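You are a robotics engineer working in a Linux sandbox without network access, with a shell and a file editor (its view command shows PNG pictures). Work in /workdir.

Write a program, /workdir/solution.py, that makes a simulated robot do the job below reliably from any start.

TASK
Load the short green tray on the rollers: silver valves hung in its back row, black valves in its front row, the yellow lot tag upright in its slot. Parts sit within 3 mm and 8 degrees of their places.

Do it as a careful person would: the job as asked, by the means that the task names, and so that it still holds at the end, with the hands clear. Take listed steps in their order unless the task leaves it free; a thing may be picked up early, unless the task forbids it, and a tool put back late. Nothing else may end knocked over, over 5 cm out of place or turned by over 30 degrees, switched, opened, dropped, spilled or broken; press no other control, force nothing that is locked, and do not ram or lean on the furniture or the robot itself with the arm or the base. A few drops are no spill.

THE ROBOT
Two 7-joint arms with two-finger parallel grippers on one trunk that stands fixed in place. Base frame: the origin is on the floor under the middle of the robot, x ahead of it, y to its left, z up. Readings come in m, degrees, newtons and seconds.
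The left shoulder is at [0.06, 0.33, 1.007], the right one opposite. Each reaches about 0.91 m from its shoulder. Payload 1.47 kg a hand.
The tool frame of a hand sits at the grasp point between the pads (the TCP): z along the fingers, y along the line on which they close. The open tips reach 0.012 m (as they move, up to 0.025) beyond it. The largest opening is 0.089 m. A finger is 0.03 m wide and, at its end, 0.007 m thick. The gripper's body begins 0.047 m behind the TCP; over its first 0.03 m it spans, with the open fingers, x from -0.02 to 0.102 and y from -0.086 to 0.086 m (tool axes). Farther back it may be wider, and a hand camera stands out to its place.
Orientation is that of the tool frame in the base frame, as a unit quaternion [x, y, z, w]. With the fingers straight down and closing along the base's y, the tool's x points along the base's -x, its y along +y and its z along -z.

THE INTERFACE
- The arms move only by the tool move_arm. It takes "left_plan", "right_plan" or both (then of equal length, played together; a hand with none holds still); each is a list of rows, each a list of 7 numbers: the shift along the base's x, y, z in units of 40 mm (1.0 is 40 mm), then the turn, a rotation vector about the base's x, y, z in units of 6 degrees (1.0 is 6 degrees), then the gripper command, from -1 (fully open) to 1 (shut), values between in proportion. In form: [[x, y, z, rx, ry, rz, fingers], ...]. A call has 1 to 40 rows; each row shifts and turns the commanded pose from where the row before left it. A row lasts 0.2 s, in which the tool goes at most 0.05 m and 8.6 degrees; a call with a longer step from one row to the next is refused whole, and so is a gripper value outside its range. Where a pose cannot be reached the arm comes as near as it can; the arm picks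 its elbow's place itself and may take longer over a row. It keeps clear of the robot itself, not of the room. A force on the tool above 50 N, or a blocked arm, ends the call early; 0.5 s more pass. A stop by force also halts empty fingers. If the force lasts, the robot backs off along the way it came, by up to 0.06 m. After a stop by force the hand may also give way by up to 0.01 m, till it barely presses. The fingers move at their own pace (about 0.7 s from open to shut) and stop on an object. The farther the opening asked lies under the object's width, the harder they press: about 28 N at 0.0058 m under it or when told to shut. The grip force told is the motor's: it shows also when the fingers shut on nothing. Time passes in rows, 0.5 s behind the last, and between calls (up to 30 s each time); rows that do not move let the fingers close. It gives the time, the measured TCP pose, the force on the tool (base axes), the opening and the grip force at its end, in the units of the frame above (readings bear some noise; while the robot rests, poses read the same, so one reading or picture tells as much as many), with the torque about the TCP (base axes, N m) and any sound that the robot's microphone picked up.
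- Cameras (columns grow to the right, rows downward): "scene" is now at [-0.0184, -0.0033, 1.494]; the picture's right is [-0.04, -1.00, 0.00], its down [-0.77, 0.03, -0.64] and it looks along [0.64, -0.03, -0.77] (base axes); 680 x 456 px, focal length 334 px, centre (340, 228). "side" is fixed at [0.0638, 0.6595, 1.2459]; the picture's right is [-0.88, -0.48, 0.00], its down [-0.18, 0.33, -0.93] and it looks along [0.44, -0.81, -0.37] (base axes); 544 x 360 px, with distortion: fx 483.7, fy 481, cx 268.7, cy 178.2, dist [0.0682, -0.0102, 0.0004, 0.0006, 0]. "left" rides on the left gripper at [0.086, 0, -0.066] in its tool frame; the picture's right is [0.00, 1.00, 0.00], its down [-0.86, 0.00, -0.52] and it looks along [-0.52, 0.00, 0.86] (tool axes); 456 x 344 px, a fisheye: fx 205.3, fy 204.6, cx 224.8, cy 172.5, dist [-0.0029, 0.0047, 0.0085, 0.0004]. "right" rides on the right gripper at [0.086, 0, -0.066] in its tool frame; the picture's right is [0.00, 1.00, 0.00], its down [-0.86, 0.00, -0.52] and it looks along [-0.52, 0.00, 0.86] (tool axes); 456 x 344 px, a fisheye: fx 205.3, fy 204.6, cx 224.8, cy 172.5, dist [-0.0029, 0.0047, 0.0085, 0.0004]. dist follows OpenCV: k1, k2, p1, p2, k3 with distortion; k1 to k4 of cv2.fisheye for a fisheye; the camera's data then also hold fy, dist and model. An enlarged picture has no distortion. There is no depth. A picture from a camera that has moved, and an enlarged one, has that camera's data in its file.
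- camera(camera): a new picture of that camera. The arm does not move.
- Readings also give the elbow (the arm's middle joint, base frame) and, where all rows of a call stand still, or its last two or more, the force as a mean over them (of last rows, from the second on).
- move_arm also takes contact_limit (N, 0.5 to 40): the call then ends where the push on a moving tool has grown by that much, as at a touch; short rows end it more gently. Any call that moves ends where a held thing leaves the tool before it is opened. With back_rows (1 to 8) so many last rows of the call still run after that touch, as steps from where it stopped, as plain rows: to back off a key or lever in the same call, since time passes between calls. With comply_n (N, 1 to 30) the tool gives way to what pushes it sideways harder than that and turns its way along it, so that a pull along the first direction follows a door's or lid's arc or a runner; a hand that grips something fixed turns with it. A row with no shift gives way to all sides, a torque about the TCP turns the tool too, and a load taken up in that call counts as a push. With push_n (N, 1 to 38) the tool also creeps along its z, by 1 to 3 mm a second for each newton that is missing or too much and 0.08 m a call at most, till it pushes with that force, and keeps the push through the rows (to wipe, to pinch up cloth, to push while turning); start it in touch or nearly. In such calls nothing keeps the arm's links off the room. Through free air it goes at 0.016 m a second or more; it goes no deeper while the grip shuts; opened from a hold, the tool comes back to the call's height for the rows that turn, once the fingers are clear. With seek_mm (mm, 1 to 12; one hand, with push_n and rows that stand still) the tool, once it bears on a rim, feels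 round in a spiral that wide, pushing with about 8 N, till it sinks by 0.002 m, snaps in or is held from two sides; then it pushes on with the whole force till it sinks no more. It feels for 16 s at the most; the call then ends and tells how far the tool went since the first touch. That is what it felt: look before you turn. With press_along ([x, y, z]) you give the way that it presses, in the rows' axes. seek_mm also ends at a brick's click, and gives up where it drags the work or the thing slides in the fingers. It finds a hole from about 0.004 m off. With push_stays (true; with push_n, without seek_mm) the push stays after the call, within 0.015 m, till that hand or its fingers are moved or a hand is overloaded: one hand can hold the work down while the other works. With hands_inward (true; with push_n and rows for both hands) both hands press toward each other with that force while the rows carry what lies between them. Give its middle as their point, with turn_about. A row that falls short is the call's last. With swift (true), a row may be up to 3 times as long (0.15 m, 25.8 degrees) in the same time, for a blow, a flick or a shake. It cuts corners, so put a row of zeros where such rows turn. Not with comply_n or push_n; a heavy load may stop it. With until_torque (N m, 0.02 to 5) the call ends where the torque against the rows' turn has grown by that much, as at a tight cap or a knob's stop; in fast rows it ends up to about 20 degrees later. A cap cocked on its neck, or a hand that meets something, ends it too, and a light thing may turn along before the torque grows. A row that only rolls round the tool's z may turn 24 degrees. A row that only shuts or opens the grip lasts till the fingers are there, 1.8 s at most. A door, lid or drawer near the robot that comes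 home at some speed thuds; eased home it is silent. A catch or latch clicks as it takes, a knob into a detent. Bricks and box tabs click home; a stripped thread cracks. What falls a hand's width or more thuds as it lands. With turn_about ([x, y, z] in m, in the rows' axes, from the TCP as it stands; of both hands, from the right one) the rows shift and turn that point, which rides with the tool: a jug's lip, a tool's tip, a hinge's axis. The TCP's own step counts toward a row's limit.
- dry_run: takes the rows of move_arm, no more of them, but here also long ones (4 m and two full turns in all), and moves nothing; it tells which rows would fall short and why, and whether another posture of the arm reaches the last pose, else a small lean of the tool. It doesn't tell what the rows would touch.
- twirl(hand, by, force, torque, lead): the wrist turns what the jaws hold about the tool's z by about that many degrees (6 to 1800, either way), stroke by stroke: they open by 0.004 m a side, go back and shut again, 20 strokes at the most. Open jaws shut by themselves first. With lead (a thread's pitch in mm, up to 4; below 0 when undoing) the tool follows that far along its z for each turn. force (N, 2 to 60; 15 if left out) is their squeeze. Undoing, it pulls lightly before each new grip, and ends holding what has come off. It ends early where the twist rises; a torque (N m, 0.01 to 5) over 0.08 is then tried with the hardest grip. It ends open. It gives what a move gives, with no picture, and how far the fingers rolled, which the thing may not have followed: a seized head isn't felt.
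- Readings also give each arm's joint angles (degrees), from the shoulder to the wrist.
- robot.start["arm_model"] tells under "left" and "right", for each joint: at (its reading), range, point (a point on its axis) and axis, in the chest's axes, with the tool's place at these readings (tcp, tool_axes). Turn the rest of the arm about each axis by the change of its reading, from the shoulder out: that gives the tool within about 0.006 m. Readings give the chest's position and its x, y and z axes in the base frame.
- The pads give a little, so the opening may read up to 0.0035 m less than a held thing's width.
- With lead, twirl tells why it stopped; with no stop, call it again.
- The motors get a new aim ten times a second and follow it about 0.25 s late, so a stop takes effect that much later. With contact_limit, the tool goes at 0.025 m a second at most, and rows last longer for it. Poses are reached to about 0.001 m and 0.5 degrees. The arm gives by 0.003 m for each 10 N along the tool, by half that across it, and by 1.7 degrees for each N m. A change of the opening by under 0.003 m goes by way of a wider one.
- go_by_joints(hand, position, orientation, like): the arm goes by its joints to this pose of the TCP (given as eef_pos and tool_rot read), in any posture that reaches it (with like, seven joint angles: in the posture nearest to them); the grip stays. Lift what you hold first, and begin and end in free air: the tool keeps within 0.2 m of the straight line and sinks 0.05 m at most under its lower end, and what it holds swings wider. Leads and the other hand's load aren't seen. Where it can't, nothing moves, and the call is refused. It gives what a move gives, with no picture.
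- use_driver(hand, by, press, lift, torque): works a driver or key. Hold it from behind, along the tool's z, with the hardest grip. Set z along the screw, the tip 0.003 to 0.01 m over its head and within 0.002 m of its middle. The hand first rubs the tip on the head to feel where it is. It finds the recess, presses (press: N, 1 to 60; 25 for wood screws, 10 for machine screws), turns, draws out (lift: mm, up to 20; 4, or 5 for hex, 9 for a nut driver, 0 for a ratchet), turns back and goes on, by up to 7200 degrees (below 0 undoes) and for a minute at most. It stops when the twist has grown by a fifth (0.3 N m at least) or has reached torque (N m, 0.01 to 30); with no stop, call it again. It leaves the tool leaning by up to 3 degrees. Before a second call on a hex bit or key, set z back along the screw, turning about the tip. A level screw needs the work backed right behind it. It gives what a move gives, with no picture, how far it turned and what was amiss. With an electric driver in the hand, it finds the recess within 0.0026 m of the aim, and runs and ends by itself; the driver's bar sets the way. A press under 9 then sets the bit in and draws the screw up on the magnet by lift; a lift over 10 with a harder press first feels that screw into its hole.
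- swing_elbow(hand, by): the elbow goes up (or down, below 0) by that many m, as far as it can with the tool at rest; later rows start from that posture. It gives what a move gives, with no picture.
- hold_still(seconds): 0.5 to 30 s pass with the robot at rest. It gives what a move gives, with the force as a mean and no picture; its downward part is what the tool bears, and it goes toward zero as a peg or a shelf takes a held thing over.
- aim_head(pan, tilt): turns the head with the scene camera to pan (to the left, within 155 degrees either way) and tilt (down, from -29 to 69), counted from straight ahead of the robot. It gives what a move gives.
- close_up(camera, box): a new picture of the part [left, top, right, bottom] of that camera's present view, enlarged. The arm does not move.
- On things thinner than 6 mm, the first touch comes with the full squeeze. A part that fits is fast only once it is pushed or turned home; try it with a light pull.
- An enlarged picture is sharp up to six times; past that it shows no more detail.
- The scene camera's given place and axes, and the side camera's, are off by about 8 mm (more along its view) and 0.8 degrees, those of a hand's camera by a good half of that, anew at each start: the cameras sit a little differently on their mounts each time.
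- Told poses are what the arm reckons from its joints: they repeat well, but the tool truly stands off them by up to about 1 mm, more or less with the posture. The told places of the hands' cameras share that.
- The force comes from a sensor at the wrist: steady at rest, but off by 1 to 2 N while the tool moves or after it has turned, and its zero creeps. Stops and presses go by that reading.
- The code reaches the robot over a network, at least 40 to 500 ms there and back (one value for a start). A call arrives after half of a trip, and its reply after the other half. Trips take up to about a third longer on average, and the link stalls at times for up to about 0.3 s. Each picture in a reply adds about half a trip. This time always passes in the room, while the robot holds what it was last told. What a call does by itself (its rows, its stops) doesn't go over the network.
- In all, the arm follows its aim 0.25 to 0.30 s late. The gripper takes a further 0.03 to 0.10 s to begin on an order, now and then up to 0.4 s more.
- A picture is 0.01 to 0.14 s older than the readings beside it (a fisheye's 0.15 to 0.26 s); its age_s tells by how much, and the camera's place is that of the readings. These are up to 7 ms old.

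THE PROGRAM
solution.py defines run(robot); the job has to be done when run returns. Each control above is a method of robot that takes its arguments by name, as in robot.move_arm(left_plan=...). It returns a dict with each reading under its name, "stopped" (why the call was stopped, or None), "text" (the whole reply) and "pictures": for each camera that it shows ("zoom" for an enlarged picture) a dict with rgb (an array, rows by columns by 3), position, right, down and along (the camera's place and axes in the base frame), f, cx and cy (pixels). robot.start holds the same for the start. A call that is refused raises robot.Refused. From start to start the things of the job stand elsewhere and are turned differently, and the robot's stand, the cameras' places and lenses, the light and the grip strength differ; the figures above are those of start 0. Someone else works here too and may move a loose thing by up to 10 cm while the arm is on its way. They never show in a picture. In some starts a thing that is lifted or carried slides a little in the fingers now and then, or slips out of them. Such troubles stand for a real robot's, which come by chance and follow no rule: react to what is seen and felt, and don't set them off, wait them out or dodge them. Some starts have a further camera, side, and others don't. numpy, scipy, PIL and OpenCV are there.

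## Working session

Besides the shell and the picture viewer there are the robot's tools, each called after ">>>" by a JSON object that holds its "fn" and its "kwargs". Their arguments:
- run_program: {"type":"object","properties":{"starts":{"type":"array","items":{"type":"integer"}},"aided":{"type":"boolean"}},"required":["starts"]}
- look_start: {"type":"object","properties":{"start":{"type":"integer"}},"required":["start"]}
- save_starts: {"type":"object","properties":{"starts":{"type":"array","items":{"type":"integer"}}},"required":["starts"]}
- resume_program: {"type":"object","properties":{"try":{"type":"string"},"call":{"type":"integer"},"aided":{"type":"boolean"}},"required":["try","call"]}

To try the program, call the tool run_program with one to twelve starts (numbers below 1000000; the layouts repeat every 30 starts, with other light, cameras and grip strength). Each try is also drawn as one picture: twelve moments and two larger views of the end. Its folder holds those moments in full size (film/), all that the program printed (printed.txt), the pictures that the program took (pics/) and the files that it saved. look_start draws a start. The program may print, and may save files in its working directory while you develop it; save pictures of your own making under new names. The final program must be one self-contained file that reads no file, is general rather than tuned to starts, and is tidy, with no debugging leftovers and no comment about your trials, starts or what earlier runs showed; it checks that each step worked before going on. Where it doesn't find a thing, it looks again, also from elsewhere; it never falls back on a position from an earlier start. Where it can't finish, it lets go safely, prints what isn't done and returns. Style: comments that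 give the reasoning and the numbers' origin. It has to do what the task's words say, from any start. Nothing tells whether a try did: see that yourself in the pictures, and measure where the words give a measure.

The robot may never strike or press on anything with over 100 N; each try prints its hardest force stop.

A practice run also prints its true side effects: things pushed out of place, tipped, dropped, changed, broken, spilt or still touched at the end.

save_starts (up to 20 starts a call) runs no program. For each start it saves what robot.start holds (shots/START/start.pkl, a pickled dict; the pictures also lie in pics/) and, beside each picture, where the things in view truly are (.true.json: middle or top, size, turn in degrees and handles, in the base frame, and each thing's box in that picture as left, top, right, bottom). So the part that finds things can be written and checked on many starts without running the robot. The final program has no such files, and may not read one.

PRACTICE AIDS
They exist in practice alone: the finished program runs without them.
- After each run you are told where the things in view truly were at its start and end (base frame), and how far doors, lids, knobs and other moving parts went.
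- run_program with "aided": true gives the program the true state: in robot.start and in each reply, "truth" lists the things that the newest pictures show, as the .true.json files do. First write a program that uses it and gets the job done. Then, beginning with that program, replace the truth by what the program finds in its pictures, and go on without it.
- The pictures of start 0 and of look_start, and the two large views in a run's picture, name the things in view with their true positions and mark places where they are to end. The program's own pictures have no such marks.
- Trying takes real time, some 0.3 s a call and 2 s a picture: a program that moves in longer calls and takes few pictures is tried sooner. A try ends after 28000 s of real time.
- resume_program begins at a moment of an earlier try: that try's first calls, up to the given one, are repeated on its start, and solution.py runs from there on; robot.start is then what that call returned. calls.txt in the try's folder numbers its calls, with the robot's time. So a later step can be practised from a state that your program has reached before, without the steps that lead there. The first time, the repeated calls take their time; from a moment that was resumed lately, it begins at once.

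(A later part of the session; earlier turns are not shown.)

>>> {"fn": "run_program", "kwargs": {"starts": [0,10,35,38,41,61,62,63,64,66], "aided": true}}

```text
start 0: the program ran to its end; ended at 417 s after 230 calls; force stops 0; side effects: none; picture: runs/013_start0/film.png
truly, at the start (base frame, m): silver inlet valve middle [0.482, 0.277, 0.834], turned -180.0 degrees; black exhaust valve middle [0.482, 0.225, 0.834], turned -180.0 degrees; black exhaust valve middle [0.482, 0.173, 0.834], turned -180.0 degrees; silver inlet valve middle [0.482, 0.121, 0.834], turned -180.0 degrees; silver inlet valve middle [0.547, 0.199, 0.834], turned -180.0 degrees; black exhaust valve middle [0.547, 0.147, 0.834], turned -180.0 degrees; black exhaust valve middle [0.482, -0.299, 0.834], turned -180.0 degrees; silver inlet valve middle [0.482, -0.351, 0.834], turned -180.0 degrees; silver inlet valve middle [0.482, -0.403, 0.834], turned -180.0 degrees; black exhaust valve middle [0.547, -0.325, 0.834], turned -180.0 degrees; black exhaust valve middle [0.547, -0.377, 0.834], turned -180.0 degrees; silver inlet valve middle [0.547, -0.429, 0.834], turned -180.0 degrees; yellow lot tag middle [0.6, -0.375, 0.822], turned -90.0 degrees; short green tray middle [0.537, -0.087, 0.835], turned -90.0 degrees; red reject valve middle [0.547, 0.251, 0.834], turned -180.0 degrees; valve carrier middle [0.53, 0.201, 0.798], turned -90.0 degrees
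truly, at the end (base frame, m): silver inlet valve middle [0.587, -0.049, 0.837], turned 159.0 degrees; black exhaust valve middle [0.47, -0.072, 0.835], turned 149.0 degrees; black exhaust valve middle [0.47, -0.025, 0.835], turned 141.0 degrees; silver inlet valve middle [0.587, 0.045, 0.837], turned 147.0 degrees; silver inlet valve middle [0.587, -0.002, 0.837], turned 152.0 degrees; black exhaust valve middle [0.471, 0.021, 0.835], turned 140.0 degrees; black exhaust valve middle [0.47, -0.213, 0.835], turned -136.0 degrees; silver inlet valve middle [0.586, -0.19, 0.837], turned -124.0 degrees; silver inlet valve middle [0.586, -0.143, 0.837], turned -130.0 degrees; black exhaust valve middle [0.471, -0.166, 0.835], turned -124.0 degrees; black exhaust valve middle [0.472, -0.12, 0.835], turned -124.0 degrees; silver inlet valve middle [0.588, -0.097, 0.837], turned -124.0 degrees; yellow lot tag middle [0.627, -0.084, 0.902], turned -90.0 degrees; red reject valve middle [0.482, -0.457, 0.834], turned -180.0 degrees; red reject valve middle [0.547, 0.248, 0.834], turned -180.0 degrees; valve carrier middle [0.53, -0.377, 0.798], turned -90.0 degrees
truly, parts that move: eighth track roller turns from 0 (shut) to 360 (open) degrees: -0 at the start, -0.7 to 10.7 on the way, 10.7 at the end; ninth track roller turns from 0 (shut) to 360 (open) degrees: -0 at the start, -0.7 to 4.8 on the way, 4.7 at the end; seventh track roller turns from 0 (shut) to 360 (open) degrees: -0 at the start, -0 to 10.7 on the way, 10.7 at the end; sixth track roller turns from 0 (shut) to 360 (open) degrees: -0 at the start, -0 to 10.7 on the way, 10.7 at the end; fifth track roller turns from 0 (shut) to 360 (open) degrees: -0 at the start, -5.9 to -0 on the way, -5.9 at the end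; fourth track roller turns from 0 (shut) to 360 (open) degrees: -0 at the start, -6.2 to -0 on the way, -6.2 at the end; third track roller turns from 0 (shut) to 360 (open) degrees: -0 at the start, -6.2 to -0 on the way, -6.2 at the end; eleventh track roller turns from 0 (shut) to 360 (open) degrees: -0 at the start, -10.7 to -0 on the way, -10.7 at the end
The tray is loaded.

start 10: the program ran to its end; ended at 377 s after 229 calls; force stops 0; side effects: none; picture: runs/013_start10/film.png
truly, at the start (base frame, m): silver inlet valve middle [0.332, 0.227, 0.834], turned -180.0 degrees; black exhaust valve middle [0.332, 0.175, 0.834], turned -180.0 degrees; black exhaust valve middle [0.332, 0.123, 0.834], turned -180.0 degrees; silver inlet valve middle [0.332, 0.071, 0.834], turned -180.0 degrees; silver inlet valve middle [0.397, 0.149, 0.834], turned -180.0 degrees; black exhaust valve middle [0.397, 0.097, 0.834], turned -180.0 degrees; black exhaust valve middle [0.332, -0.349, 0.834], turned -180.0 degrees; silver inlet valve middle [0.332, -0.401, 0.834], turned -180.0 degrees; silver inlet valve middle [0.332, -0.453, 0.834], turned -180.0 degrees; black exhaust valve middle [0.397, -0.375, 0.834], turned -180.0 degrees; black exhaust valve middle [0.397, -0.427, 0.834], turned -180.0 degrees; silver inlet valve middle [0.397, -0.479, 0.834], turned -180.0 degrees; yellow lot tag middle [0.45, -0.425, 0.822], turned -90.0 degrees; red reject valve middle [0.332, -0.505, 0.834], turned -180.0 degrees; short green tray middle [0.387, -0.137, 0.835], turned -90.0 degrees; leaflet middle [0.652, -0.137, 0.989], turned -90.0 degrees
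truly, at the end (base frame, m): silver inlet valve middle [0.438, -0.102, 0.837], turned 141.0 degrees; black exhaust valve middle [0.321, -0.126, 0.835], turned 164.0 degrees; black exhaust valve middle [0.322, -0.08, 0.835], turned 169.0 degrees; silver inlet valve middle [0.438, -0.01, 0.837], turned 160.0 degrees; silver inlet valve middle [0.437, -0.056, 0.837], turned 159.0 degrees; black exhaust valve middle [0.322, -0.033, 0.835], turned 177.0 degrees; black exhaust valve middle [0.322, -0.266, 0.835], turned -128.0 degrees; silver inlet valve middle [0.438, -0.242, 0.837], turned -125.0 degrees; silver inlet valve middle [0.437, -0.196, 0.837], turned -100.0 degrees; black exhaust valve middle [0.32, -0.219, 0.835], turned -126.0 degrees; black exhaust valve middle [0.32, -0.173, 0.835], turned -115.0 degrees; silver inlet valve middle [0.437, -0.149, 0.837], turned -95.0 degrees; yellow lot tag middle [0.477, -0.137, 0.902], turned -90.0 degrees; red reject valve middle [0.332, -0.508, 0.834], turned -180.0 degrees; red reject valve middle [0.397, 0.199, 0.834], turned -180.0 degrees; valve carrier middle [0.38, 0.149, 0.798], turned -90.0 degrees
truly, parts that move: eighth track roller turns from 0 (shut) to 360 (open) degrees: -0 at the start, -4.2 to -0 on the way, -0.9 at the end; seventh track roller turns from 0 (shut) to 360 (open) degrees: -0 at the start, -4.2 to 0.4 on the way, -0.9 at the end; ninth track roller turns from 0 (shut) to 360 (open) degrees: -0 at the start, -4.2 to -0 on the way, -4.2 at the end; sixth track roller turns from 0 (shut) to 360 (open) degrees: -0 at the start, -1.8 to 0.4 on the way, -0.9 at the end; fourth track roller turns from 0 (shut) to 360 (open) degrees: -0 at the start, -10.7 to 0.1 on the way, -10.6 at the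 end; third track roller turns from 0 (shut) to 360 (open) degrees: -0 at the start, -10.7 to -0 on the way, -10.7 at the end; eleventh track roller turns from 0 (shut) to 360 (open) degrees: -0 at the start, -8.3 to -0 on the way, -8.3 at the end; twelfth track roller turns from 0 (shut) to 360 (open) degrees: -0 at the start, -7 to -0 on the way, -7 at the end
The tray is loaded.

start 35: the program ran to its end; ended at 360 s after 238 calls; force stops 0; side effects: none; picture: runs/013_start35/film.png
truly, at the start (base frame, m): silver inlet valve middle [0.432, 0.377, 0.834], turned -180.0 degrees; black exhaust valve middle [0.432, 0.325, 0.834], turned -180.0 degrees; black exhaust valve middle [0.432, 0.273, 0.834], turned -180.0 degrees; silver inlet valve middle [0.432, 0.221, 0.834], turned -180.0 degrees; silver inlet valve middle [0.497, 0.299, 0.834], turned -180.0 degrees; black exhaust valve middle [0.497, 0.247, 0.834], turned -180.0 degrees; black exhaust valve middle [0.432, -0.199, 0.834], turned -180.0 degrees; silver inlet valve middle [0.432, -0.251, 0.834], turned -180.0 degrees; silver inlet valve middle [0.432, -0.303, 0.834], turned -180.0 degrees; black exhaust valve middle [0.497, -0.225, 0.834], turned -180.0 degrees; black exhaust valve middle [0.497, -0.277, 0.834], turned -180.0 degrees; silver inlet valve middle [0.497, -0.329, 0.834], turned -180.0 degrees; yellow lot tag middle [0.55, -0.275, 0.822], turned -90.0 degrees; short green tray middle [0.488, 0.013, 0.835], turned -90.0 degrees; red reject valve middle [0.497, 0.351, 0.834], turned -180.0 degrees; red reject valve middle [0.432, -0.355, 0.834], turned -180.0 degrees
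truly, at the end (base frame, m): silver inlet valve middle [0.537, 0.047, 0.837], turned 123.0 degrees; black exhaust valve middle [0.421, 0.023, 0.835], turned 117.0 degrees; black exhaust valve middle [0.421, 0.071, 0.835], turned 145.0 degrees; silver inlet valve middle [0.537, 0.142, 0.837], turned 147.0 degrees; silver inlet valve middle [0.537, 0.095, 0.837], turned 135.0 degrees; black exhaust valve middle [0.421, 0.118, 0.835], turned 146.0 degrees; black exhaust valve middle [0.422, -0.116, 0.835], turned -146.0 degrees; silver inlet valve middle [0.538, -0.093, 0.837], turned -146.0 degrees; silver inlet valve middle [0.538, -0.046, 0.837], turned -132.0 degrees; black exhaust valve middle [0.423, -0.069, 0.835], turned -152.0 degrees; black exhaust valve middle [0.423, -0.023, 0.835], turned -135.0 degrees; silver inlet valve middle [0.537, 0.0, 0.837], turned -121.0 degrees; yellow lot tag middle [0.577, 0.013, 0.902], turned -90.0 degrees; red reject valve middle [0.432, -0.356, 0.834], turned -180.0 degrees; red reject valve middle [0.497, 0.35, 0.834], turned -180.0 degrees; valve carrier middle [0.48, -0.276, 0.798], turned -90.0 degrees
truly, parts that move: eighth track roller turns from 0 (shut) to 360 (open) degrees: -0 at the start, -6.9 to -0 on the way, -1.2 at the end; ninth track roller turns from 0 (shut) to 360 (open) degrees: -0 at the start, -6.4 to -0 on the way, -4.9 at the end; seventh track roller turns from 0 (shut) to 360 (open) degrees: -0 at the start, -7.1 to -0 on the way, -1.2 at the end; sixth track roller turns from 0 (shut) to 360 (open) degrees: -0 at the start, -7.1 to -0 on the way, -1.2 at the end; fifth track roller turns from 0 (shut) to 360 (open) degrees: -0 at the start, -2.2 to -0 on the way, -2.2 at the end; fourth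 track roller turns from 0 (shut) to 360 (open) degrees: -0 at the start, -2.4 to -0 on the way, -2.4 at the end; third track roller turns from 0 (shut) to 360 (open) degrees: -0 at the start, -2.5 to -0 on the way, -2.5 at the end; eleventh track roller turns from 0 (shut) to 360 (open) degrees: -0 at the start, -3.7 to -0 on the way, -3.7 at the end
Trying again, as the tag part left the fingers.
The tray is loaded.

start 38: the program ran to its end; ended at 344 s after 230 calls; force stops 0; side effects: none; picture: runs/013_start38/film.png
truly, at the start (base frame, m): silver inlet valve middle [0.332, 0.427, 0.834], turned -180.0 degrees; black exhaust valve middle [0.332, 0.375, 0.834], turned -180.0 degrees; black exhaust valve middle [0.332, 0.323, 0.834], turned -180.0 degrees; silver inlet valve middle [0.332, 0.271, 0.834], turned -180.0 degrees; silver inlet valve middle [0.397, 0.349, 0.834], turned -180.0 degrees; black exhaust valve middle [0.397, 0.297, 0.834], turned -180.0 degrees; black exhaust valve middle [0.332, -0.149, 0.834], turned -180.0 degrees; silver inlet valve middle [0.332, -0.201, 0.834], turned -180.0 degrees; silver inlet valve middle [0.332, -0.253, 0.834], turned -180.0 degrees; black exhaust valve middle [0.397, -0.175, 0.834], turned -180.0 degrees; black exhaust valve middle [0.397, -0.227, 0.834], turned -180.0 degrees; silver inlet valve middle [0.397, -0.279, 0.834], turned -180.0 degrees; yellow lot tag middle [0.45, -0.225, 0.822], turned -90.0 degrees; short green tray middle [0.388, 0.063, 0.835], turned -90.0 degrees; red reject valve middle [0.332, -0.305, 0.834], turned -180.0 degrees; red reject valve middle [0.397, 0.401, 0.834], turned -180.0 degrees
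truly, at the end (base frame, m): silver inlet valve middle [0.437, 0.101, 0.837], turned 108.0 degrees; black exhaust valve middle [0.321, 0.078, 0.835], turned 125.0 degrees; black exhaust valve middle [0.32, 0.124, 0.835], turned 127.0 degrees; silver inlet valve middle [0.437, 0.195, 0.837], turned 149.0 degrees; silver inlet valve middle [0.437, 0.148, 0.837], turned 119.0 degrees; black exhaust valve middle [0.322, 0.171, 0.835], turned 138.0 degrees; black exhaust valve middle [0.322, -0.062, 0.835], turned -174.0 degrees; silver inlet valve middle [0.437, -0.04, 0.837], turned -148.0 degrees; silver inlet valve middle [0.44, 0.007, 0.837], turned -146.0 degrees; black exhaust valve middle [0.322, -0.017, 0.835], turned -146.0 degrees; black exhaust valve middle [0.323, 0.031, 0.835], turned -146.0 degrees; silver inlet valve middle [0.437, 0.054, 0.837], turned -144.0 degrees; yellow lot tag middle [0.478, 0.066, 0.902], turned -89.0 degrees; red reject valve middle [0.332, -0.307, 0.834], turned -180.0 degrees; red reject valve middle [0.397, 0.398, 0.834], turned -180.0 degrees; valve carrier middle [0.38, -0.227, 0.798], turned -90.0 degrees
truly, parts that move: eighth track roller turns from 0 (shut) to 360 (open) degrees: -0 at the start, -2.4 to 9.9 on the way, 9.9 at the end; ninth track roller turns from 0 (shut) to 360 (open) degrees: -0 at the start, -2.4 to 5.6 on the way, 5.4 at the end; seventh track roller turns from 0 (shut) to 360 (open) degrees: -0 at the start, -2 to 9.9 on the way, 9.9 at the end; sixth track roller turns from 0 (shut) to 360 (open) degrees: -0 at the start, -2 to 9.9 on the way, 9.9 at the end; fifth track roller turns from 0 (shut) to 360 (open) degrees: -0 at the start, -4.2 to -0 on the way, -4.2 at the end; fourth track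 roller turns from 0 (shut) to 360 (open) degrees: -0 at the start, -6.5 to 0.1 on the way, -6.5 at the end; third track roller turns from 0 (shut) to 360 (open) degrees: -0 at the start, -6.5 to -0 on the way, -6.5 at the end; eleventh track roller turns from 0 (shut) to 360 (open) degrees: -0 at the start, -9.2 to -0 on the way, -9.2 at the end
The tray is loaded.

start 41: the program ran to its end; ended at 370 s after 227 calls; force stops 0; side effects: none; picture: runs/013_start41/film.png
truly, at the start (base frame, m): silver inlet valve middle [0.332, 0.227, 0.834], turned -180.0 degrees; black exhaust valve middle [0.332, 0.175, 0.834], turned -180.0 degrees; black exhaust valve middle [0.332, 0.123, 0.834], turned -180.0 degrees; silver inlet valve middle [0.332, 0.071, 0.834], turned -180.0 degrees; silver inlet valve middle [0.397, 0.149, 0.834], turned -180.0 degrees; black exhaust valve middle [0.397, 0.097, 0.834], turned -180.0 degrees; black exhaust valve middle [0.332, -0.349, 0.834], turned -180.0 degrees; silver inlet valve middle [0.332, -0.401, 0.834], turned -180.0 degrees; silver inlet valve middle [0.332, -0.453, 0.834], turned -180.0 degrees; black exhaust valve middle [0.397, -0.375, 0.834], turned -180.0 degrees; black exhaust valve middle [0.397, -0.427, 0.834], turned -180.0 degrees; silver inlet valve middle [0.397, -0.479, 0.834], turned -180.0 degrees; yellow lot tag middle [0.45, -0.425, 0.822], turned -90.0 degrees; leaflet middle [0.649, -0.151, 0.989], turned -90.0 degrees; red reject valve middle [0.397, 0.201, 0.834], turned -180.0 degrees; short green tray middle [0.387, -0.137, 0.835], turned -90.0 degrees
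truly, at the end (base frame, m): silver inlet valve middle [0.436, -0.1, 0.837], turned 144.0 degrees; black exhaust valve middle [0.32, -0.123, 0.835], turned 166.0 degrees; black exhaust valve middle [0.322, -0.077, 0.835], turned 171.0 degrees; silver inlet valve middle [0.437, -0.006, 0.837], turned 158.0 degrees; silver inlet valve middle [0.437, -0.052, 0.837], turned 173.0 degrees; black exhaust valve middle [0.32, -0.029, 0.835], turned 174.0 degrees; black exhaust valve middle [0.322, -0.265, 0.835], turned -128.0 degrees; silver inlet valve middle [0.438, -0.241, 0.837], turned -125.0 degrees; silver inlet valve middle [0.437, -0.193, 0.837], turned -96.0 degrees; black exhaust valve middle [0.323, -0.217, 0.835], turned -124.0 degrees; black exhaust valve middle [0.32, -0.17, 0.835], turned -119.0 degrees; silver inlet valve middle [0.437, -0.147, 0.837], turned -95.0 degrees; yellow lot tag middle [0.477, -0.134, 0.902], turned -90.0 degrees; red reject valve middle [0.332, -0.506, 0.834], turned -180.0 degrees; red reject valve middle [0.397, 0.2, 0.834], turned -180.0 degrees; valve carrier middle [0.38, -0.426, 0.798], turned -90.0 degrees
truly, parts that move: eighth track roller turns from 0 (shut) to 360 (open) degrees: -0 at the start, -3.5 to 8.4 on the way, 8.4 at the end; ninth track roller turns from 0 (shut) to 360 (open) degrees: -0 at the start, -3.4 to -0 on the way, -3.4 at the end; tenth track roller turns from 0 (shut) to 360 (open) degrees: -0 at the start, -4.7 to -0 on the way, -4.7 at the end; seventh track roller turns from 0 (shut) to 360 (open) degrees: -0 at the start, -3.5 to 8.4 on the way, 8.4 at the end; sixth track roller turns from 0 (shut) to 360 (open) degrees: -0 at the start, -3.5 to 8.4 on the way, 8.4 at the end; fifth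 track roller turns from 0 (shut) to 360 (open) degrees: -0 at the start, -3.2 to -0 on the way, -3.2 at the end; fourth track roller turns from 0 (shut) to 360 (open) degrees: -0 at the start, -3.2 to -0 on the way, -2.8 at the end; third track roller turns from 0 (shut) to 360 (open) degrees: -0 at the start, -3.2 to -0 on the way, -3.2 at the end
The tray is loaded.

start 61: the program ran to its end; ended at 386 s after 229 calls; force stops 0; side effects: none; picture: runs/013_start61/film.png
truly, at the start (base frame, m): silver inlet valve middle [0.382, 0.227, 0.834], turned -180.0 degrees; black exhaust valve middle [0.382, 0.175, 0.834], turned -180.0 degrees; black exhaust valve middle [0.382, 0.123, 0.834], turned -180.0 degrees; silver inlet valve middle [0.382, 0.071, 0.834], turned -180.0 degrees; silver inlet valve middle [0.447, 0.149, 0.834], turned -180.0 degrees; black exhaust valve middle [0.447, 0.097, 0.834], turned -180.0 degrees; black exhaust valve middle [0.382, -0.349, 0.834], turned -180.0 degrees; silver inlet valve middle [0.382, -0.401, 0.834], turned -180.0 degrees; silver inlet valve middle [0.382, -0.453, 0.834], turned -180.0 degrees; black exhaust valve middle [0.447, -0.375, 0.834], turned -180.0 degrees; black exhaust valve middle [0.447, -0.427, 0.834], turned -180.0 degrees; silver inlet valve middle [0.447, -0.479, 0.834], turned -180.0 degrees; yellow lot tag middle [0.5, -0.425, 0.822], turned -90.0 degrees; red reject valve middle [0.382, -0.505, 0.834], turned -180.0 degrees; valve carrier middle [0.43, -0.425, 0.798], turned -90.0 degrees; short green tray middle [0.437, -0.137, 0.835], turned -90.0 degrees
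truly, at the end (base frame, m): silver inlet valve middle [0.488, -0.099, 0.837], turned 146.0 degrees; black exhaust valve middle [0.373, -0.123, 0.835], turned 152.0 degrees; black exhaust valve middle [0.372, -0.077, 0.835], turned 178.0 degrees; silver inlet valve middle [0.488, -0.007, 0.837], turned 169.0 degrees; silver inlet valve middle [0.488, -0.054, 0.837], turned 149.0 degrees; black exhaust valve middle [0.372, -0.03, 0.835], turned 167.0 degrees; black exhaust valve middle [0.373, -0.264, 0.835], turned -128.0 degrees; silver inlet valve middle [0.49, -0.24, 0.837], turned -132.0 degrees; silver inlet valve middle [0.488, -0.192, 0.837], turned -106.0 degrees; black exhaust valve middle [0.372, -0.215, 0.835], turned -125.0 degrees; black exhaust valve middle [0.371, -0.168, 0.835], turned -122.0 degrees; silver inlet valve middle [0.488, -0.145, 0.837], turned -102.0 degrees; yellow lot tag middle [0.528, -0.135, 0.902], turned -90.0 degrees; red reject valve middle [0.382, -0.508, 0.834], turned -180.0 degrees; red reject valve middle [0.447, 0.201, 0.834], turned -180.0 degrees; valve carrier middle [0.43, -0.428, 0.798], turned -90.0 degrees
truly, parts that move: eighth track roller turns from 0 (shut) to 360 (open) degrees: -0 at the start, -0.8 to 10.7 on the way, 9.8 at the end; seventh track roller turns from 0 (shut) to 360 (open) degrees: -0 at the start, -0.8 to 10.7 on the way, 9.8 at the end; ninth track roller turns from 0 (shut) to 360 (open) degrees: -0 at the start, -0.7 to 10.7 on the way, 10.5 at the end; tenth track roller turns from 0 (shut) to 360 (open) degrees: -0 at the start, -0 to 2.7 on the way, 2.1 at the end; sixth track roller turns from 0 (shut) to 360 (open) degrees: -0 at the start, -0.8 to 10.7 on the way, 9.8 at the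 end; fourth track roller turns from 0 (shut) to 360 (open) degrees: -0 at the start, -9.7 to -0 on the way, -9.7 at the end; third track roller turns from 0 (shut) to 360 (open) degrees: -0 at the start, -9.7 to -0 on the way, -9.7 at the end; eleventh track roller turns from 0 (shut) to 360 (open) degrees: -0 at the start, -0 to 2.8 on the way, 1.1 at the end
The tray is loaded.

start 62: the program ran to its end; ended at 420 s after 228 calls; force stops 0; side effects: none; picture: runs/013_start62/film.png
truly, at the start (base frame, m): silver inlet valve middle [0.282, 0.427, 0.834], turned -180.0 degrees; black exhaust valve middle [0.282, 0.375, 0.834], turned -180.0 degrees; black exhaust valve middle [0.282, 0.323, 0.834], turned -180.0 degrees; silver inlet valve middle [0.282, 0.271, 0.834], turned -180.0 degrees; silver inlet valve middle [0.347, 0.349, 0.834], turned -180.0 degrees; black exhaust valve middle [0.347, 0.297, 0.834], turned -180.0 degrees; black exhaust valve middle [0.282, -0.149, 0.834], turned -180.0 degrees; silver inlet valve middle [0.282, -0.201, 0.834], turned -180.0 degrees; silver inlet valve middle [0.282, -0.253, 0.834], turned -180.0 degrees; black exhaust valve middle [0.347, -0.175, 0.834], turned -180.0 degrees; black exhaust valve middle [0.347, -0.227, 0.834], turned -180.0 degrees; silver inlet valve middle [0.347, -0.279, 0.834], turned -180.0 degrees; yellow lot tag middle [0.4, -0.225, 0.822], turned -90.0 degrees; red reject valve middle [0.347, 0.401, 0.834], turned -180.0 degrees; red reject valve middle [0.282, -0.305, 0.834], turned -180.0 degrees; short green tray middle [0.338, 0.063, 0.835], turned -90.0 degrees
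truly, at the end (base frame, m): silver inlet valve middle [0.387, 0.101, 0.837], turned 96.0 degrees; black exhaust valve middle [0.271, 0.079, 0.835], turned 132.0 degrees; black exhaust valve middle [0.27, 0.125, 0.835], turned 126.0 degrees; silver inlet valve middle [0.387, 0.195, 0.837], turned 148.0 degrees; silver inlet valve middle [0.386, 0.148, 0.837], turned 119.0 degrees; black exhaust valve middle [0.272, 0.172, 0.835], turned 144.0 degrees; black exhaust valve middle [0.271, -0.062, 0.835], turned -169.0 degrees; silver inlet valve middle [0.388, -0.039, 0.837], turned -166.0 degrees; silver inlet valve middle [0.387, 0.008, 0.837], turned -143.0 degrees; black exhaust valve middle [0.272, -0.015, 0.835], turned -159.0 degrees; black exhaust valve middle [0.271, 0.031, 0.835], turned -144.0 degrees; silver inlet valve middle [0.387, 0.055, 0.837], turned -146.0 degrees; yellow lot tag middle [0.427, 0.066, 0.902], turned -90.0 degrees; red reject valve middle [0.347, 0.4, 0.834], turned -180.0 degrees; red reject valve middle [0.282, -0.308, 0.834], turned -180.0 degrees; valve carrier middle [0.33, -0.228, 0.798], turned -90.0 degrees
truly, parts that move: eighth track roller turns from 0 (shut) to 360 (open) degrees: -0 at the start, -0 to 10.7 on the way, 10.5 at the end; ninth track roller turns from 0 (shut) to 360 (open) degrees: -0 at the start, -0 to 4.9 on the way, 3.6 at the end; seventh track roller turns from 0 (shut) to 360 (open) degrees: -0 at the start, -0 to 10.5 on the way, 10.5 at the end; sixth track roller turns from 0 (shut) to 360 (open) degrees: -0 at the start, -0 to 10.5 on the way, 10.5 at the end; fifth track roller turns from 0 (shut) to 360 (open) degrees: -0 at the start, -8.9 to -0 on the way, -8.9 at the end; fourth track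 roller turns from 0 (shut) to 360 (open) degrees: -0 at the start, -9.2 to 0.1 on the way, -9.2 at the end; third track roller turns from 0 (shut) to 360 (open) degrees: -0 at the start, -9.2 to -0 on the way, -9.2 at the end; eleventh track roller turns from 0 (shut) to 360 (open) degrees: -0 at the start, -4.7 to -0 on the way, -4.7 at the end
The tray is loaded.

start 63: the program ran to its end; ended at 401 s after 227 calls; force stops 0; side effects: none; picture: runs/013_start63/film.png
truly, at the start (base frame, m): silver inlet valve middle [0.332, 0.227, 0.834], turned -180.0 degrees; black exhaust valve middle [0.332, 0.175, 0.834], turned -180.0 degrees; black exhaust valve middle [0.332, 0.123, 0.834], turned -180.0 degrees; silver inlet valve middle [0.332, 0.071, 0.834], turned -180.0 degrees; silver inlet valve middle [0.397, 0.149, 0.834], turned -180.0 degrees; black exhaust valve middle [0.397, 0.097, 0.834], turned -180.0 degrees; black exhaust valve middle [0.332, -0.349, 0.834], turned -180.0 degrees; silver inlet valve middle [0.332, -0.401, 0.834], turned -180.0 degrees; silver inlet valve middle [0.332, -0.453, 0.834], turned -180.0 degrees; black exhaust valve middle [0.397, -0.375, 0.834], turned -180.0 degrees; black exhaust valve middle [0.397, -0.427, 0.834], turned -180.0 degrees; silver inlet valve middle [0.397, -0.479, 0.834], turned -180.0 degrees; yellow lot tag middle [0.45, -0.425, 0.822], turned -90.0 degrees; short green tray middle [0.387, -0.137, 0.835], turned -90.0 degrees; leaflet middle [0.653, -0.125, 0.989], turned -91.0 degrees; red reject valve middle [0.397, 0.201, 0.834], turned -180.0 degrees
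truly, at the end (base frame, m): silver inlet valve middle [0.438, -0.102, 0.837], turned 145.0 degrees; black exhaust valve middle [0.321, -0.126, 0.835], turned 162.0 degrees; black exhaust valve middle [0.322, -0.078, 0.835], turned 171.0 degrees; silver inlet valve middle [0.437, -0.007, 0.837], turned 169.0 degrees; silver inlet valve middle [0.436, -0.054, 0.837], turned 159.0 degrees; black exhaust valve middle [0.322, -0.031, 0.835], turned 173.0 degrees; black exhaust valve middle [0.321, -0.264, 0.835], turned -125.0 degrees; silver inlet valve middle [0.436, -0.242, 0.837], turned -125.0 degrees; silver inlet valve middle [0.438, -0.195, 0.837], turned -98.0 degrees; black exhaust valve middle [0.322, -0.218, 0.835], turned -128.0 degrees; black exhaust valve middle [0.322, -0.17, 0.835], turned -115.0 degrees; silver inlet valve middle [0.437, -0.149, 0.837], turned -101.0 degrees; yellow lot tag middle [0.478, -0.136, 0.902], turned -90.0 degrees; red reject valve middle [0.332, -0.507, 0.834], turned -180.0 degrees; red reject valve middle [0.397, 0.198, 0.834], turned -180.0 degrees; valve carrier middle [0.38, -0.427, 0.798], turned -90.0 degrees
truly, parts that move: eighth track roller turns from 0 (shut) to 360 (open) degrees: -0 at the start, -5.7 to 2.1 on the way, 2.1 at the end; ninth track roller turns from 0 (shut) to 360 (open) degrees: -0 at the start, -4.7 to -0 on the way, -1.8 at the end; tenth track roller turns from 0 (shut) to 360 (open) degrees: -0 at the start, -10.7 to -0 on the way, -10.7 at the end; seventh track roller turns from 0 (shut) to 360 (open) degrees: -0 at the start, -5.7 to 2.1 on the way, 2.1 at the end; sixth track roller turns from 0 (shut) to 360 (open) degrees: -0 at the start, -5.7 to 2.1 on the way, 2.1 at the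 end; fifth track roller turns from 0 (shut) to 360 (open) degrees: -0 at the start, -6 to -0 on the way, -6 at the end; fourth track roller turns from 0 (shut) to 360 (open) degrees: -0 at the start, -7.6 to -0 on the way, -7.6 at the end; third track roller turns from 0 (shut) to 360 (open) degrees: -0 at the start, -7.6 to -0 on the way, -7.6 at the end
The tray is loaded.

start 64: the program ran to its end; ended at 363 s after 229 calls; force stops 0; side effects: none; picture: runs/013_start64/film.png
truly, at the start (base frame, m): silver inlet valve middle [0.482, 0.327, 0.834], turned -180.0 degrees; black exhaust valve middle [0.482, 0.275, 0.834], turned -180.0 degrees; black exhaust valve middle [0.482, 0.223, 0.834], turned -180.0 degrees; silver inlet valve middle [0.482, 0.171, 0.834], turned -180.0 degrees; silver inlet valve middle [0.547, 0.249, 0.834], turned -180.0 degrees; black exhaust valve middle [0.547, 0.197, 0.834], turned -180.0 degrees; black exhaust valve middle [0.482, -0.249, 0.834], turned -180.0 degrees; silver inlet valve middle [0.482, -0.301, 0.834], turned -180.0 degrees; silver inlet valve middle [0.482, -0.353, 0.834], turned -180.0 degrees; black exhaust valve middle [0.547, -0.275, 0.834], turned -180.0 degrees; black exhaust valve middle [0.547, -0.327, 0.834], turned -180.0 degrees; silver inlet valve middle [0.547, -0.379, 0.834], turned -180.0 degrees; yellow lot tag middle [0.6, -0.325, 0.822], turned -90.0 degrees; short green tray middle [0.537, -0.037, 0.835], turned -90.0 degrees; red reject valve middle [0.482, -0.405, 0.834], turned -180.0 degrees; red reject valve middle [0.547, 0.301, 0.834], turned -180.0 degrees
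truly, at the end (base frame, m): silver inlet valve middle [0.588, -0.003, 0.837], turned 120.0 degrees; black exhaust valve middle [0.472, -0.026, 0.835], turned 146.0 degrees; black exhaust valve middle [0.472, 0.02, 0.835], turned 149.0 degrees; silver inlet valve middle [0.587, 0.092, 0.837], turned 145.0 degrees; silver inlet valve middle [0.588, 0.044, 0.837], turned 144.0 degrees; black exhaust valve middle [0.472, 0.068, 0.835], turned 148.0 degrees; black exhaust valve middle [0.473, -0.166, 0.835], turned -150.0 degrees; silver inlet valve middle [0.588, -0.142, 0.837], turned -132.0 degrees; silver inlet valve middle [0.588, -0.095, 0.837], turned -122.0 degrees; black exhaust valve middle [0.474, -0.12, 0.835], turned -137.0 degrees; black exhaust valve middle [0.474, -0.073, 0.835], turned -120.0 degrees; silver inlet valve middle [0.588, -0.048, 0.837], turned -124.0 degrees; yellow lot tag middle [0.628, -0.038, 0.902], turned -90.0 degrees; red reject valve middle [0.482, -0.408, 0.834], turned -180.0 degrees; red reject valve middle [0.547, 0.298, 0.834], turned -180.0 degrees; valve carrier middle [0.53, -0.328, 0.798], turned -90.0 degrees
truly, parts that move: eighth track roller turns from 0 (shut) to 360 (open) degrees: -0 at the start, -2.7 to 6.5 on the way, -1.5 at the end; ninth track roller turns from 0 (shut) to 360 (open) degrees: -0 at the start, -1.8 to 6.5 on the way, -0.6 at the end; seventh track roller turns from 0 (shut) to 360 (open) degrees: -0 at the start, -2.7 to 6.4 on the way, -1.5 at the end; sixth track roller turns from 0 (shut) to 360 (open) degrees: -0 at the start, -2.7 to 5.9 on the way, -1.5 at the end; fourth track roller turns from 0 (shut) to 360 (open) degrees: -0 at the start, -10.7 to -0 on the way, -10.6 at the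 end; third track roller turns from 0 (shut) to 360 (open) degrees: -0 at the start, -10.7 to -0 on the way, -10.7 at the end; eleventh track roller turns from 0 (shut) to 360 (open) degrees: -0 at the start, -10.5 to -0 on the way, -10.5 at the end; twelfth track roller turns from 0 (shut) to 360 (open) degrees: -0 at the start, -10.5 to -0 on the way, -10.5 at the end
The tray is loaded.

start 66: the program ran to its end; ended at 384 s after 228 calls; force stops 0; side effects: none; picture: runs/013_start66/film.png
truly, at the start (base frame, m): silver inlet valve middle [0.382, 0.227, 0.834], turned -180.0 degrees; black exhaust valve middle [0.382, 0.175, 0.834], turned -180.0 degrees; black exhaust valve middle [0.382, 0.123, 0.834], turned -180.0 degrees; silver inlet valve middle [0.382, 0.071, 0.834], turned -180.0 degrees; silver inlet valve middle [0.447, 0.149, 0.834], turned -180.0 degrees; black exhaust valve middle [0.447, 0.097, 0.834], turned -180.0 degrees; black exhaust valve middle [0.382, -0.349, 0.834], turned -180.0 degrees; silver inlet valve middle [0.382, -0.401, 0.834], turned -180.0 degrees; silver inlet valve middle [0.382, -0.453, 0.834], turned -180.0 degrees; black exhaust valve middle [0.447, -0.375, 0.834], turned -180.0 degrees; black exhaust valve middle [0.447, -0.427, 0.834], turned -180.0 degrees; silver inlet valve middle [0.447, -0.479, 0.834], turned -180.0 degrees; yellow lot tag middle [0.5, -0.425, 0.822], turned -90.0 degrees; red reject valve middle [0.382, -0.505, 0.834], turned -180.0 degrees; valve carrier middle [0.43, -0.425, 0.798], turned -90.0 degrees; fourth track roller middle [0.507, -0.424, 0.76], turned to -0.0 degrees (shut 0.0, open 360.0)
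truly, at the end (base frame, m): silver inlet valve middle [0.489, -0.101, 0.837], turned 144.0 degrees; black exhaust valve middle [0.372, -0.125, 0.835], turned 146.0 degrees; black exhaust valve middle [0.372, -0.077, 0.835], turned 174.0 degrees; silver inlet valve middle [0.487, -0.006, 0.837], turned 168.0 degrees; silver inlet valve middle [0.487, -0.054, 0.837], turned 151.0 degrees; black exhaust valve middle [0.371, -0.03, 0.835], turned 167.0 degrees; black exhaust valve middle [0.373, -0.264, 0.835], turned -123.0 degrees; silver inlet valve middle [0.488, -0.241, 0.837], turned -135.0 degrees; silver inlet valve middle [0.49, -0.194, 0.837], turned -105.0 degrees; black exhaust valve middle [0.372, -0.217, 0.835], turned -124.0 degrees; black exhaust valve middle [0.373, -0.171, 0.835], turned -122.0 degrees; silver inlet valve middle [0.489, -0.146, 0.837], turned -103.0 degrees; yellow lot tag middle [0.528, -0.135, 0.902], turned -90.0 degrees; red reject valve middle [0.382, -0.508, 0.834], turned -180.0 degrees; red reject valve middle [0.447, 0.198, 0.834], turned -180.0 degrees; valve carrier middle [0.43, -0.428, 0.798], turned -90.0 degrees
truly, parts that move: fourth track roller turns from 0 (shut) to 360 (open) degrees: -0 at the start, -10.6 to -0 on the way, -10.6 at the end; eighth track roller turns from 0 (shut) to 360 (open) degrees: -0 at the start, -2 to 7.4 on the way, 6.6 at the end; ninth track roller turns from 0 (shut) to 360 (open) degrees: -0 at the start, -2 to 7.4 on the way, 5.6 at the end; tenth track roller turns from 0 (shut) to 360 (open) degrees: -0 at the start, -10.7 to -0 on the way, -10.7 at the end; seventh track roller turns from 0 (shut) to 360 (open) degrees: -0 at the start, -1.9 to 7.4 on the way, 6.6 at the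 end; sixth track roller turns from 0 (shut) to 360 (open) degrees: -0 at the start, -1.9 to 6.6 on the way, 6.6 at the end; fifth track roller turns from 0 (shut) to 360 (open) degrees: -0 at the start, -3.9 to -0 on the way, -3.9 at the end; third track roller turns from 0 (shut) to 360 (open) degrees: -0 at the start, -10.6 to -0 on the way, -10.6 at the end
The tray is loaded.
```

```bash
cd /workdir && grep -n -B14 -A32 '!!! Trying' runs/013_start35/dev.txt | cut -c1-230; grep -c STOP runs/013_*/dev.txt; grep -h STOP runs/013_*/dev.txt | awk '{print $2}' | sort | uniq -c; cat runs/013_start35/printed.txt
```

```text
308-208 check_seat close_up left log 53
309-   > shifted_tray [0.7, 0.7, -0.0]
310-   > fit_head black [0.7, 0.0, 0.0] 0.88
311-209 use/park move l 317.8 [0.3589 0.3936 1.1522] [62  0  0] F [1.2, -0.2, -0.7] gap 0.034 j [   3  -31  -10  115   -5   96 -124] ez 1.2841 
312-210 load_tag/sight_tag move r 320.0 [ 0.5442 -0.3344  0.9486] [-89   5   0] F [-0.1, 0.3, 0.4] gap 0.022 j [ -5   4   2 115   5  62 -96] ez 1.295 
313-211 load_tag/sight_tag close_up right log 54
314-   > fit_tag ([549.3, -276.8, 853.5], [6.2, 1.5, 0.0], 0.2)
315-212 load_tag/sight_tag move r 321.6 [ 0.5503 -0.3348  0.9496] [-90   5   0] F [0.1, 0.2, -0.2] gap 0.022 j [ -5   5   2 114   6  61 -95] ez 1.2949 
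316-213 load_tag/sight_tag close_up right log 55
317-   > fit_tag ([549.3, -276.5, 853.5], [0.0, 0.2, 0.0], -0.3)
318-214 load_tag/take move r 323.8 [ 0.5498 -0.276   0.8935] [-90   2   0] F [-0.1, 0.4, 0.2] gap 0.022 j [  0   9   6 119   1  52 -84] ez 1.2882 ('yel', [-2, 0, 71], 0) 
319-215 load_tag/take/feel_to move r 326.1 [ 0.5501 -0.2772  0.8577] [-90   1   0] F [-0.2, -0.6, -0.7] gap 0.022 j [  0  12   6 121   0  47 -84] ez 1.2822 ('yel', [0, 0, 36], 0) 
320-216 load_tag/take/grip move r 327.3 [ 0.5502 -0.2772  0.8576] [-90   1   0] F [0.0, -0.5, -0.8] gap 0.004 j [  0  12   6 121   0  47 -84] ez 1.2822 ('yel', [1, 0, 35], 0) 
321-217 load_tag/carry move r 329.5 [ 0.5496 -0.2763  0.9759] [-90   1   0] F [-0.3, -0.2, -0.3] gap 0.0 j [  0   4   6 111   1  65 -84] ez 1.2961 ('yel', [-3, 0, 154], 0) STOP stopped in row 8 (right hand): the held thing left th
322:!!! Trying again, as the tag part left the fingers.
323-218 recover/free_hand/rise_to move r 330.6 [ 0.5494 -0.2764  0.9808] [-90   1   0] F [0.1, -0.2, -0.6] gap 0.0 j [  0   4   6 110   1  66 -84] ez 1.2958 ('yel', [-3, 0, 159], 0) 
324-219 load_tag/sight_tag move r 331.8 [ 0.5472 -0.3346  0.9483] [-90   5   0] F [0.1, 0.2, -0.6] gap 0.022 j [ -5   5   2 115   5  61 -95] ez 1.2951 
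325-220 load_tag/sight_tag close_up right log 56
326-   > fit_tag ([549.1, -277.2, 853.5], [2.0, 0.0, 0.0], 0.0)
327-221 load_tag/take move r 333.6 [ 0.5498 -0.277   0.8928] [-90   2   0] F [-0.2, -0.1, -0.3] gap 0.022 j [  0   9   5 119   1  52 -85] ez 1.288 ('yel', [-1, 0, 71], 0) 
328-222 load_tag/take/feel_to move r 335.8 [ 0.5504 -0.2774  0.8578] [-90   1   0] F [-0.1, 0.1, 0.1] gap 0.022 j [  1  12   5 121   0  46 -84] ez 1.2818 ('yel', [1, -1, 36], 0) 
329-223 load_tag/take/grip move r 337.1 [ 0.5504 -0.2774  0.858 ] [-90   1   0] F [-0.3, 0.1, 0.2] gap 0.004 j [  1  12   5 121   0  46 -84] ez 1.2818 ('yel', [1, -1, 36], 0) 
330-224 load_tag/carry move r 339.3 [ 0.5495 -0.2776  0.9827] [-90   2   0] F [0.1, -0.3, 0.3] gap 0.004 j [  0   4   6 110   1  67 -85] ez 1.296 ('yel', [1, 0, 36], 1) 
331-225 load_tag/carry move r 342.1 [0.5782 0.0129 0.9825] [-90   1   0] F [-0.1, -0.1, 0.2] gap 0.004 j [ 22  30  16  74  -7  76 -53] ez 1.2339 ('yel', [0, 0, 36], 0) 
332-226 load_tag close_up right log 57
333-   > shifted_tray [-2.1, -0.4, -0.0]
334-227 load_tag/carry move r 343.4 [0.5765 0.0106 0.9781] [-90   1   0] F [0.2, 0.2, 0.3] gap 0.004 j [ 22  30  16  76  -7  75 -53] ez 1.236 ('yel', [0, 0, 35], 0) 
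335-228 load_tag/feel_to move r 346.0 [0.5769 0.0122 0.938 ] [-90   1   0] F [1.8, 0.2, 4.8] gap 0.004 j [ 22  31  15  81  -7  69 -52] ez 1.232 ('yel', [0, 0, 36], 0) 
336-229 load_tag/release/grip move r 347.4 [0.5768 0.012  0.9379] [-90   1   0] F [-0.2, 0.1, -0.6] gap 0.0128 j [ 22  31  15  81  -7  69 -52] ez 1.232 ('yel', [0, 0, 36], 0) 
337-230 load_tag/release/rise_to move r 348.7 [0.5757 0.0121 0.9797] [-90   2   0] F [-0.2, 0.1, -0.1] gap 0.0128 j [ 22  30  16  75  -6  75 -53] ez 1.2349 ('yel', [-2, 2, 78], 0) 
338-231 load_tag/release/rise_to move r 349.7 [0.5773 0.0117 0.9832] [-90   1   0] F [-0.3, 0.0, -0.2] gap 0.0128 j [ 22  30  16  75  -7  75 -52] ez 1.235 ('yel', [0, -1, 81], 0) 
339-232 load_tag/inspect_slot/sight_tag move r 350.9 [ 0.5745 -0.0455  1.0287] [-90   5   0] F [-0.8, 0.1, -0.2] gap 0.022 j [ 15  21  16  81  -1  76 -60] ez 1.2629 
340-233 load_tag/inspect_slot/sight_tag close_up right log 58
341-   > fit_tag ([576.8, 12.2, 933.5], [1.5, 0.5, 0.0], -0.1)
342-234 inspect_rows move r 354.2 [ 0.4809 -0.0826  1.0215] [-11   0   0] F [0.1, -0.3, 0.0] gap 0.0888 j [   7    2   23  106   -1   72 -138] ez 1.298 
343-235 inspect_rows camera right log 59
344-236 inspect_rows move r 355.9 [0.4807 0.0279 1.021 ] [-10   0   0] F [0.4, -0.4, 0.0] gap 0.0888 j [  17   16   28   89   -8   76 -124] ez 1.2752 
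345-237 inspect_rows camera right log 60
346-   > shifted_tray [2.2, 0.3, 0.0]
347-   > fit_head silver [1.8, -0.9, 0.0] 0.96
348-   > fit_head black [1.2, -0.2, 0.0] 0.86
349-   > fit_head silver [2.8, 0.2, 0.0] 0.94
350-   > fit_head black [2.3, 1.4, 0.0] 0.81
351-   > fit_head silver [0.9, -0.4, 0.0] 0.91
352-   > fit_head black [0.2, -0.7, 0.0] 0.81
353-   > fit_head silver [1.0, 0.9, 0.0] 0.97
354-   > fit_head black [0.9, 1.4, 0.0] 0.88
runs/013_start0/dev.txt:0
runs/013_start10/dev.txt:0
runs/013_start35/dev.txt:1
runs/013_start38/dev.txt:0
runs/013_start41/dev.txt:0
runs/013_start61/dev.txt:0
runs/013_start62/dev.txt:0
runs/013_start63/dev.txt:0
runs/013_start64/dev.txt:0
runs/013_start66/dev.txt:0
      1 load_tag/carry
Trying again, as the tag part left the fingers.
The tray is loaded.
```

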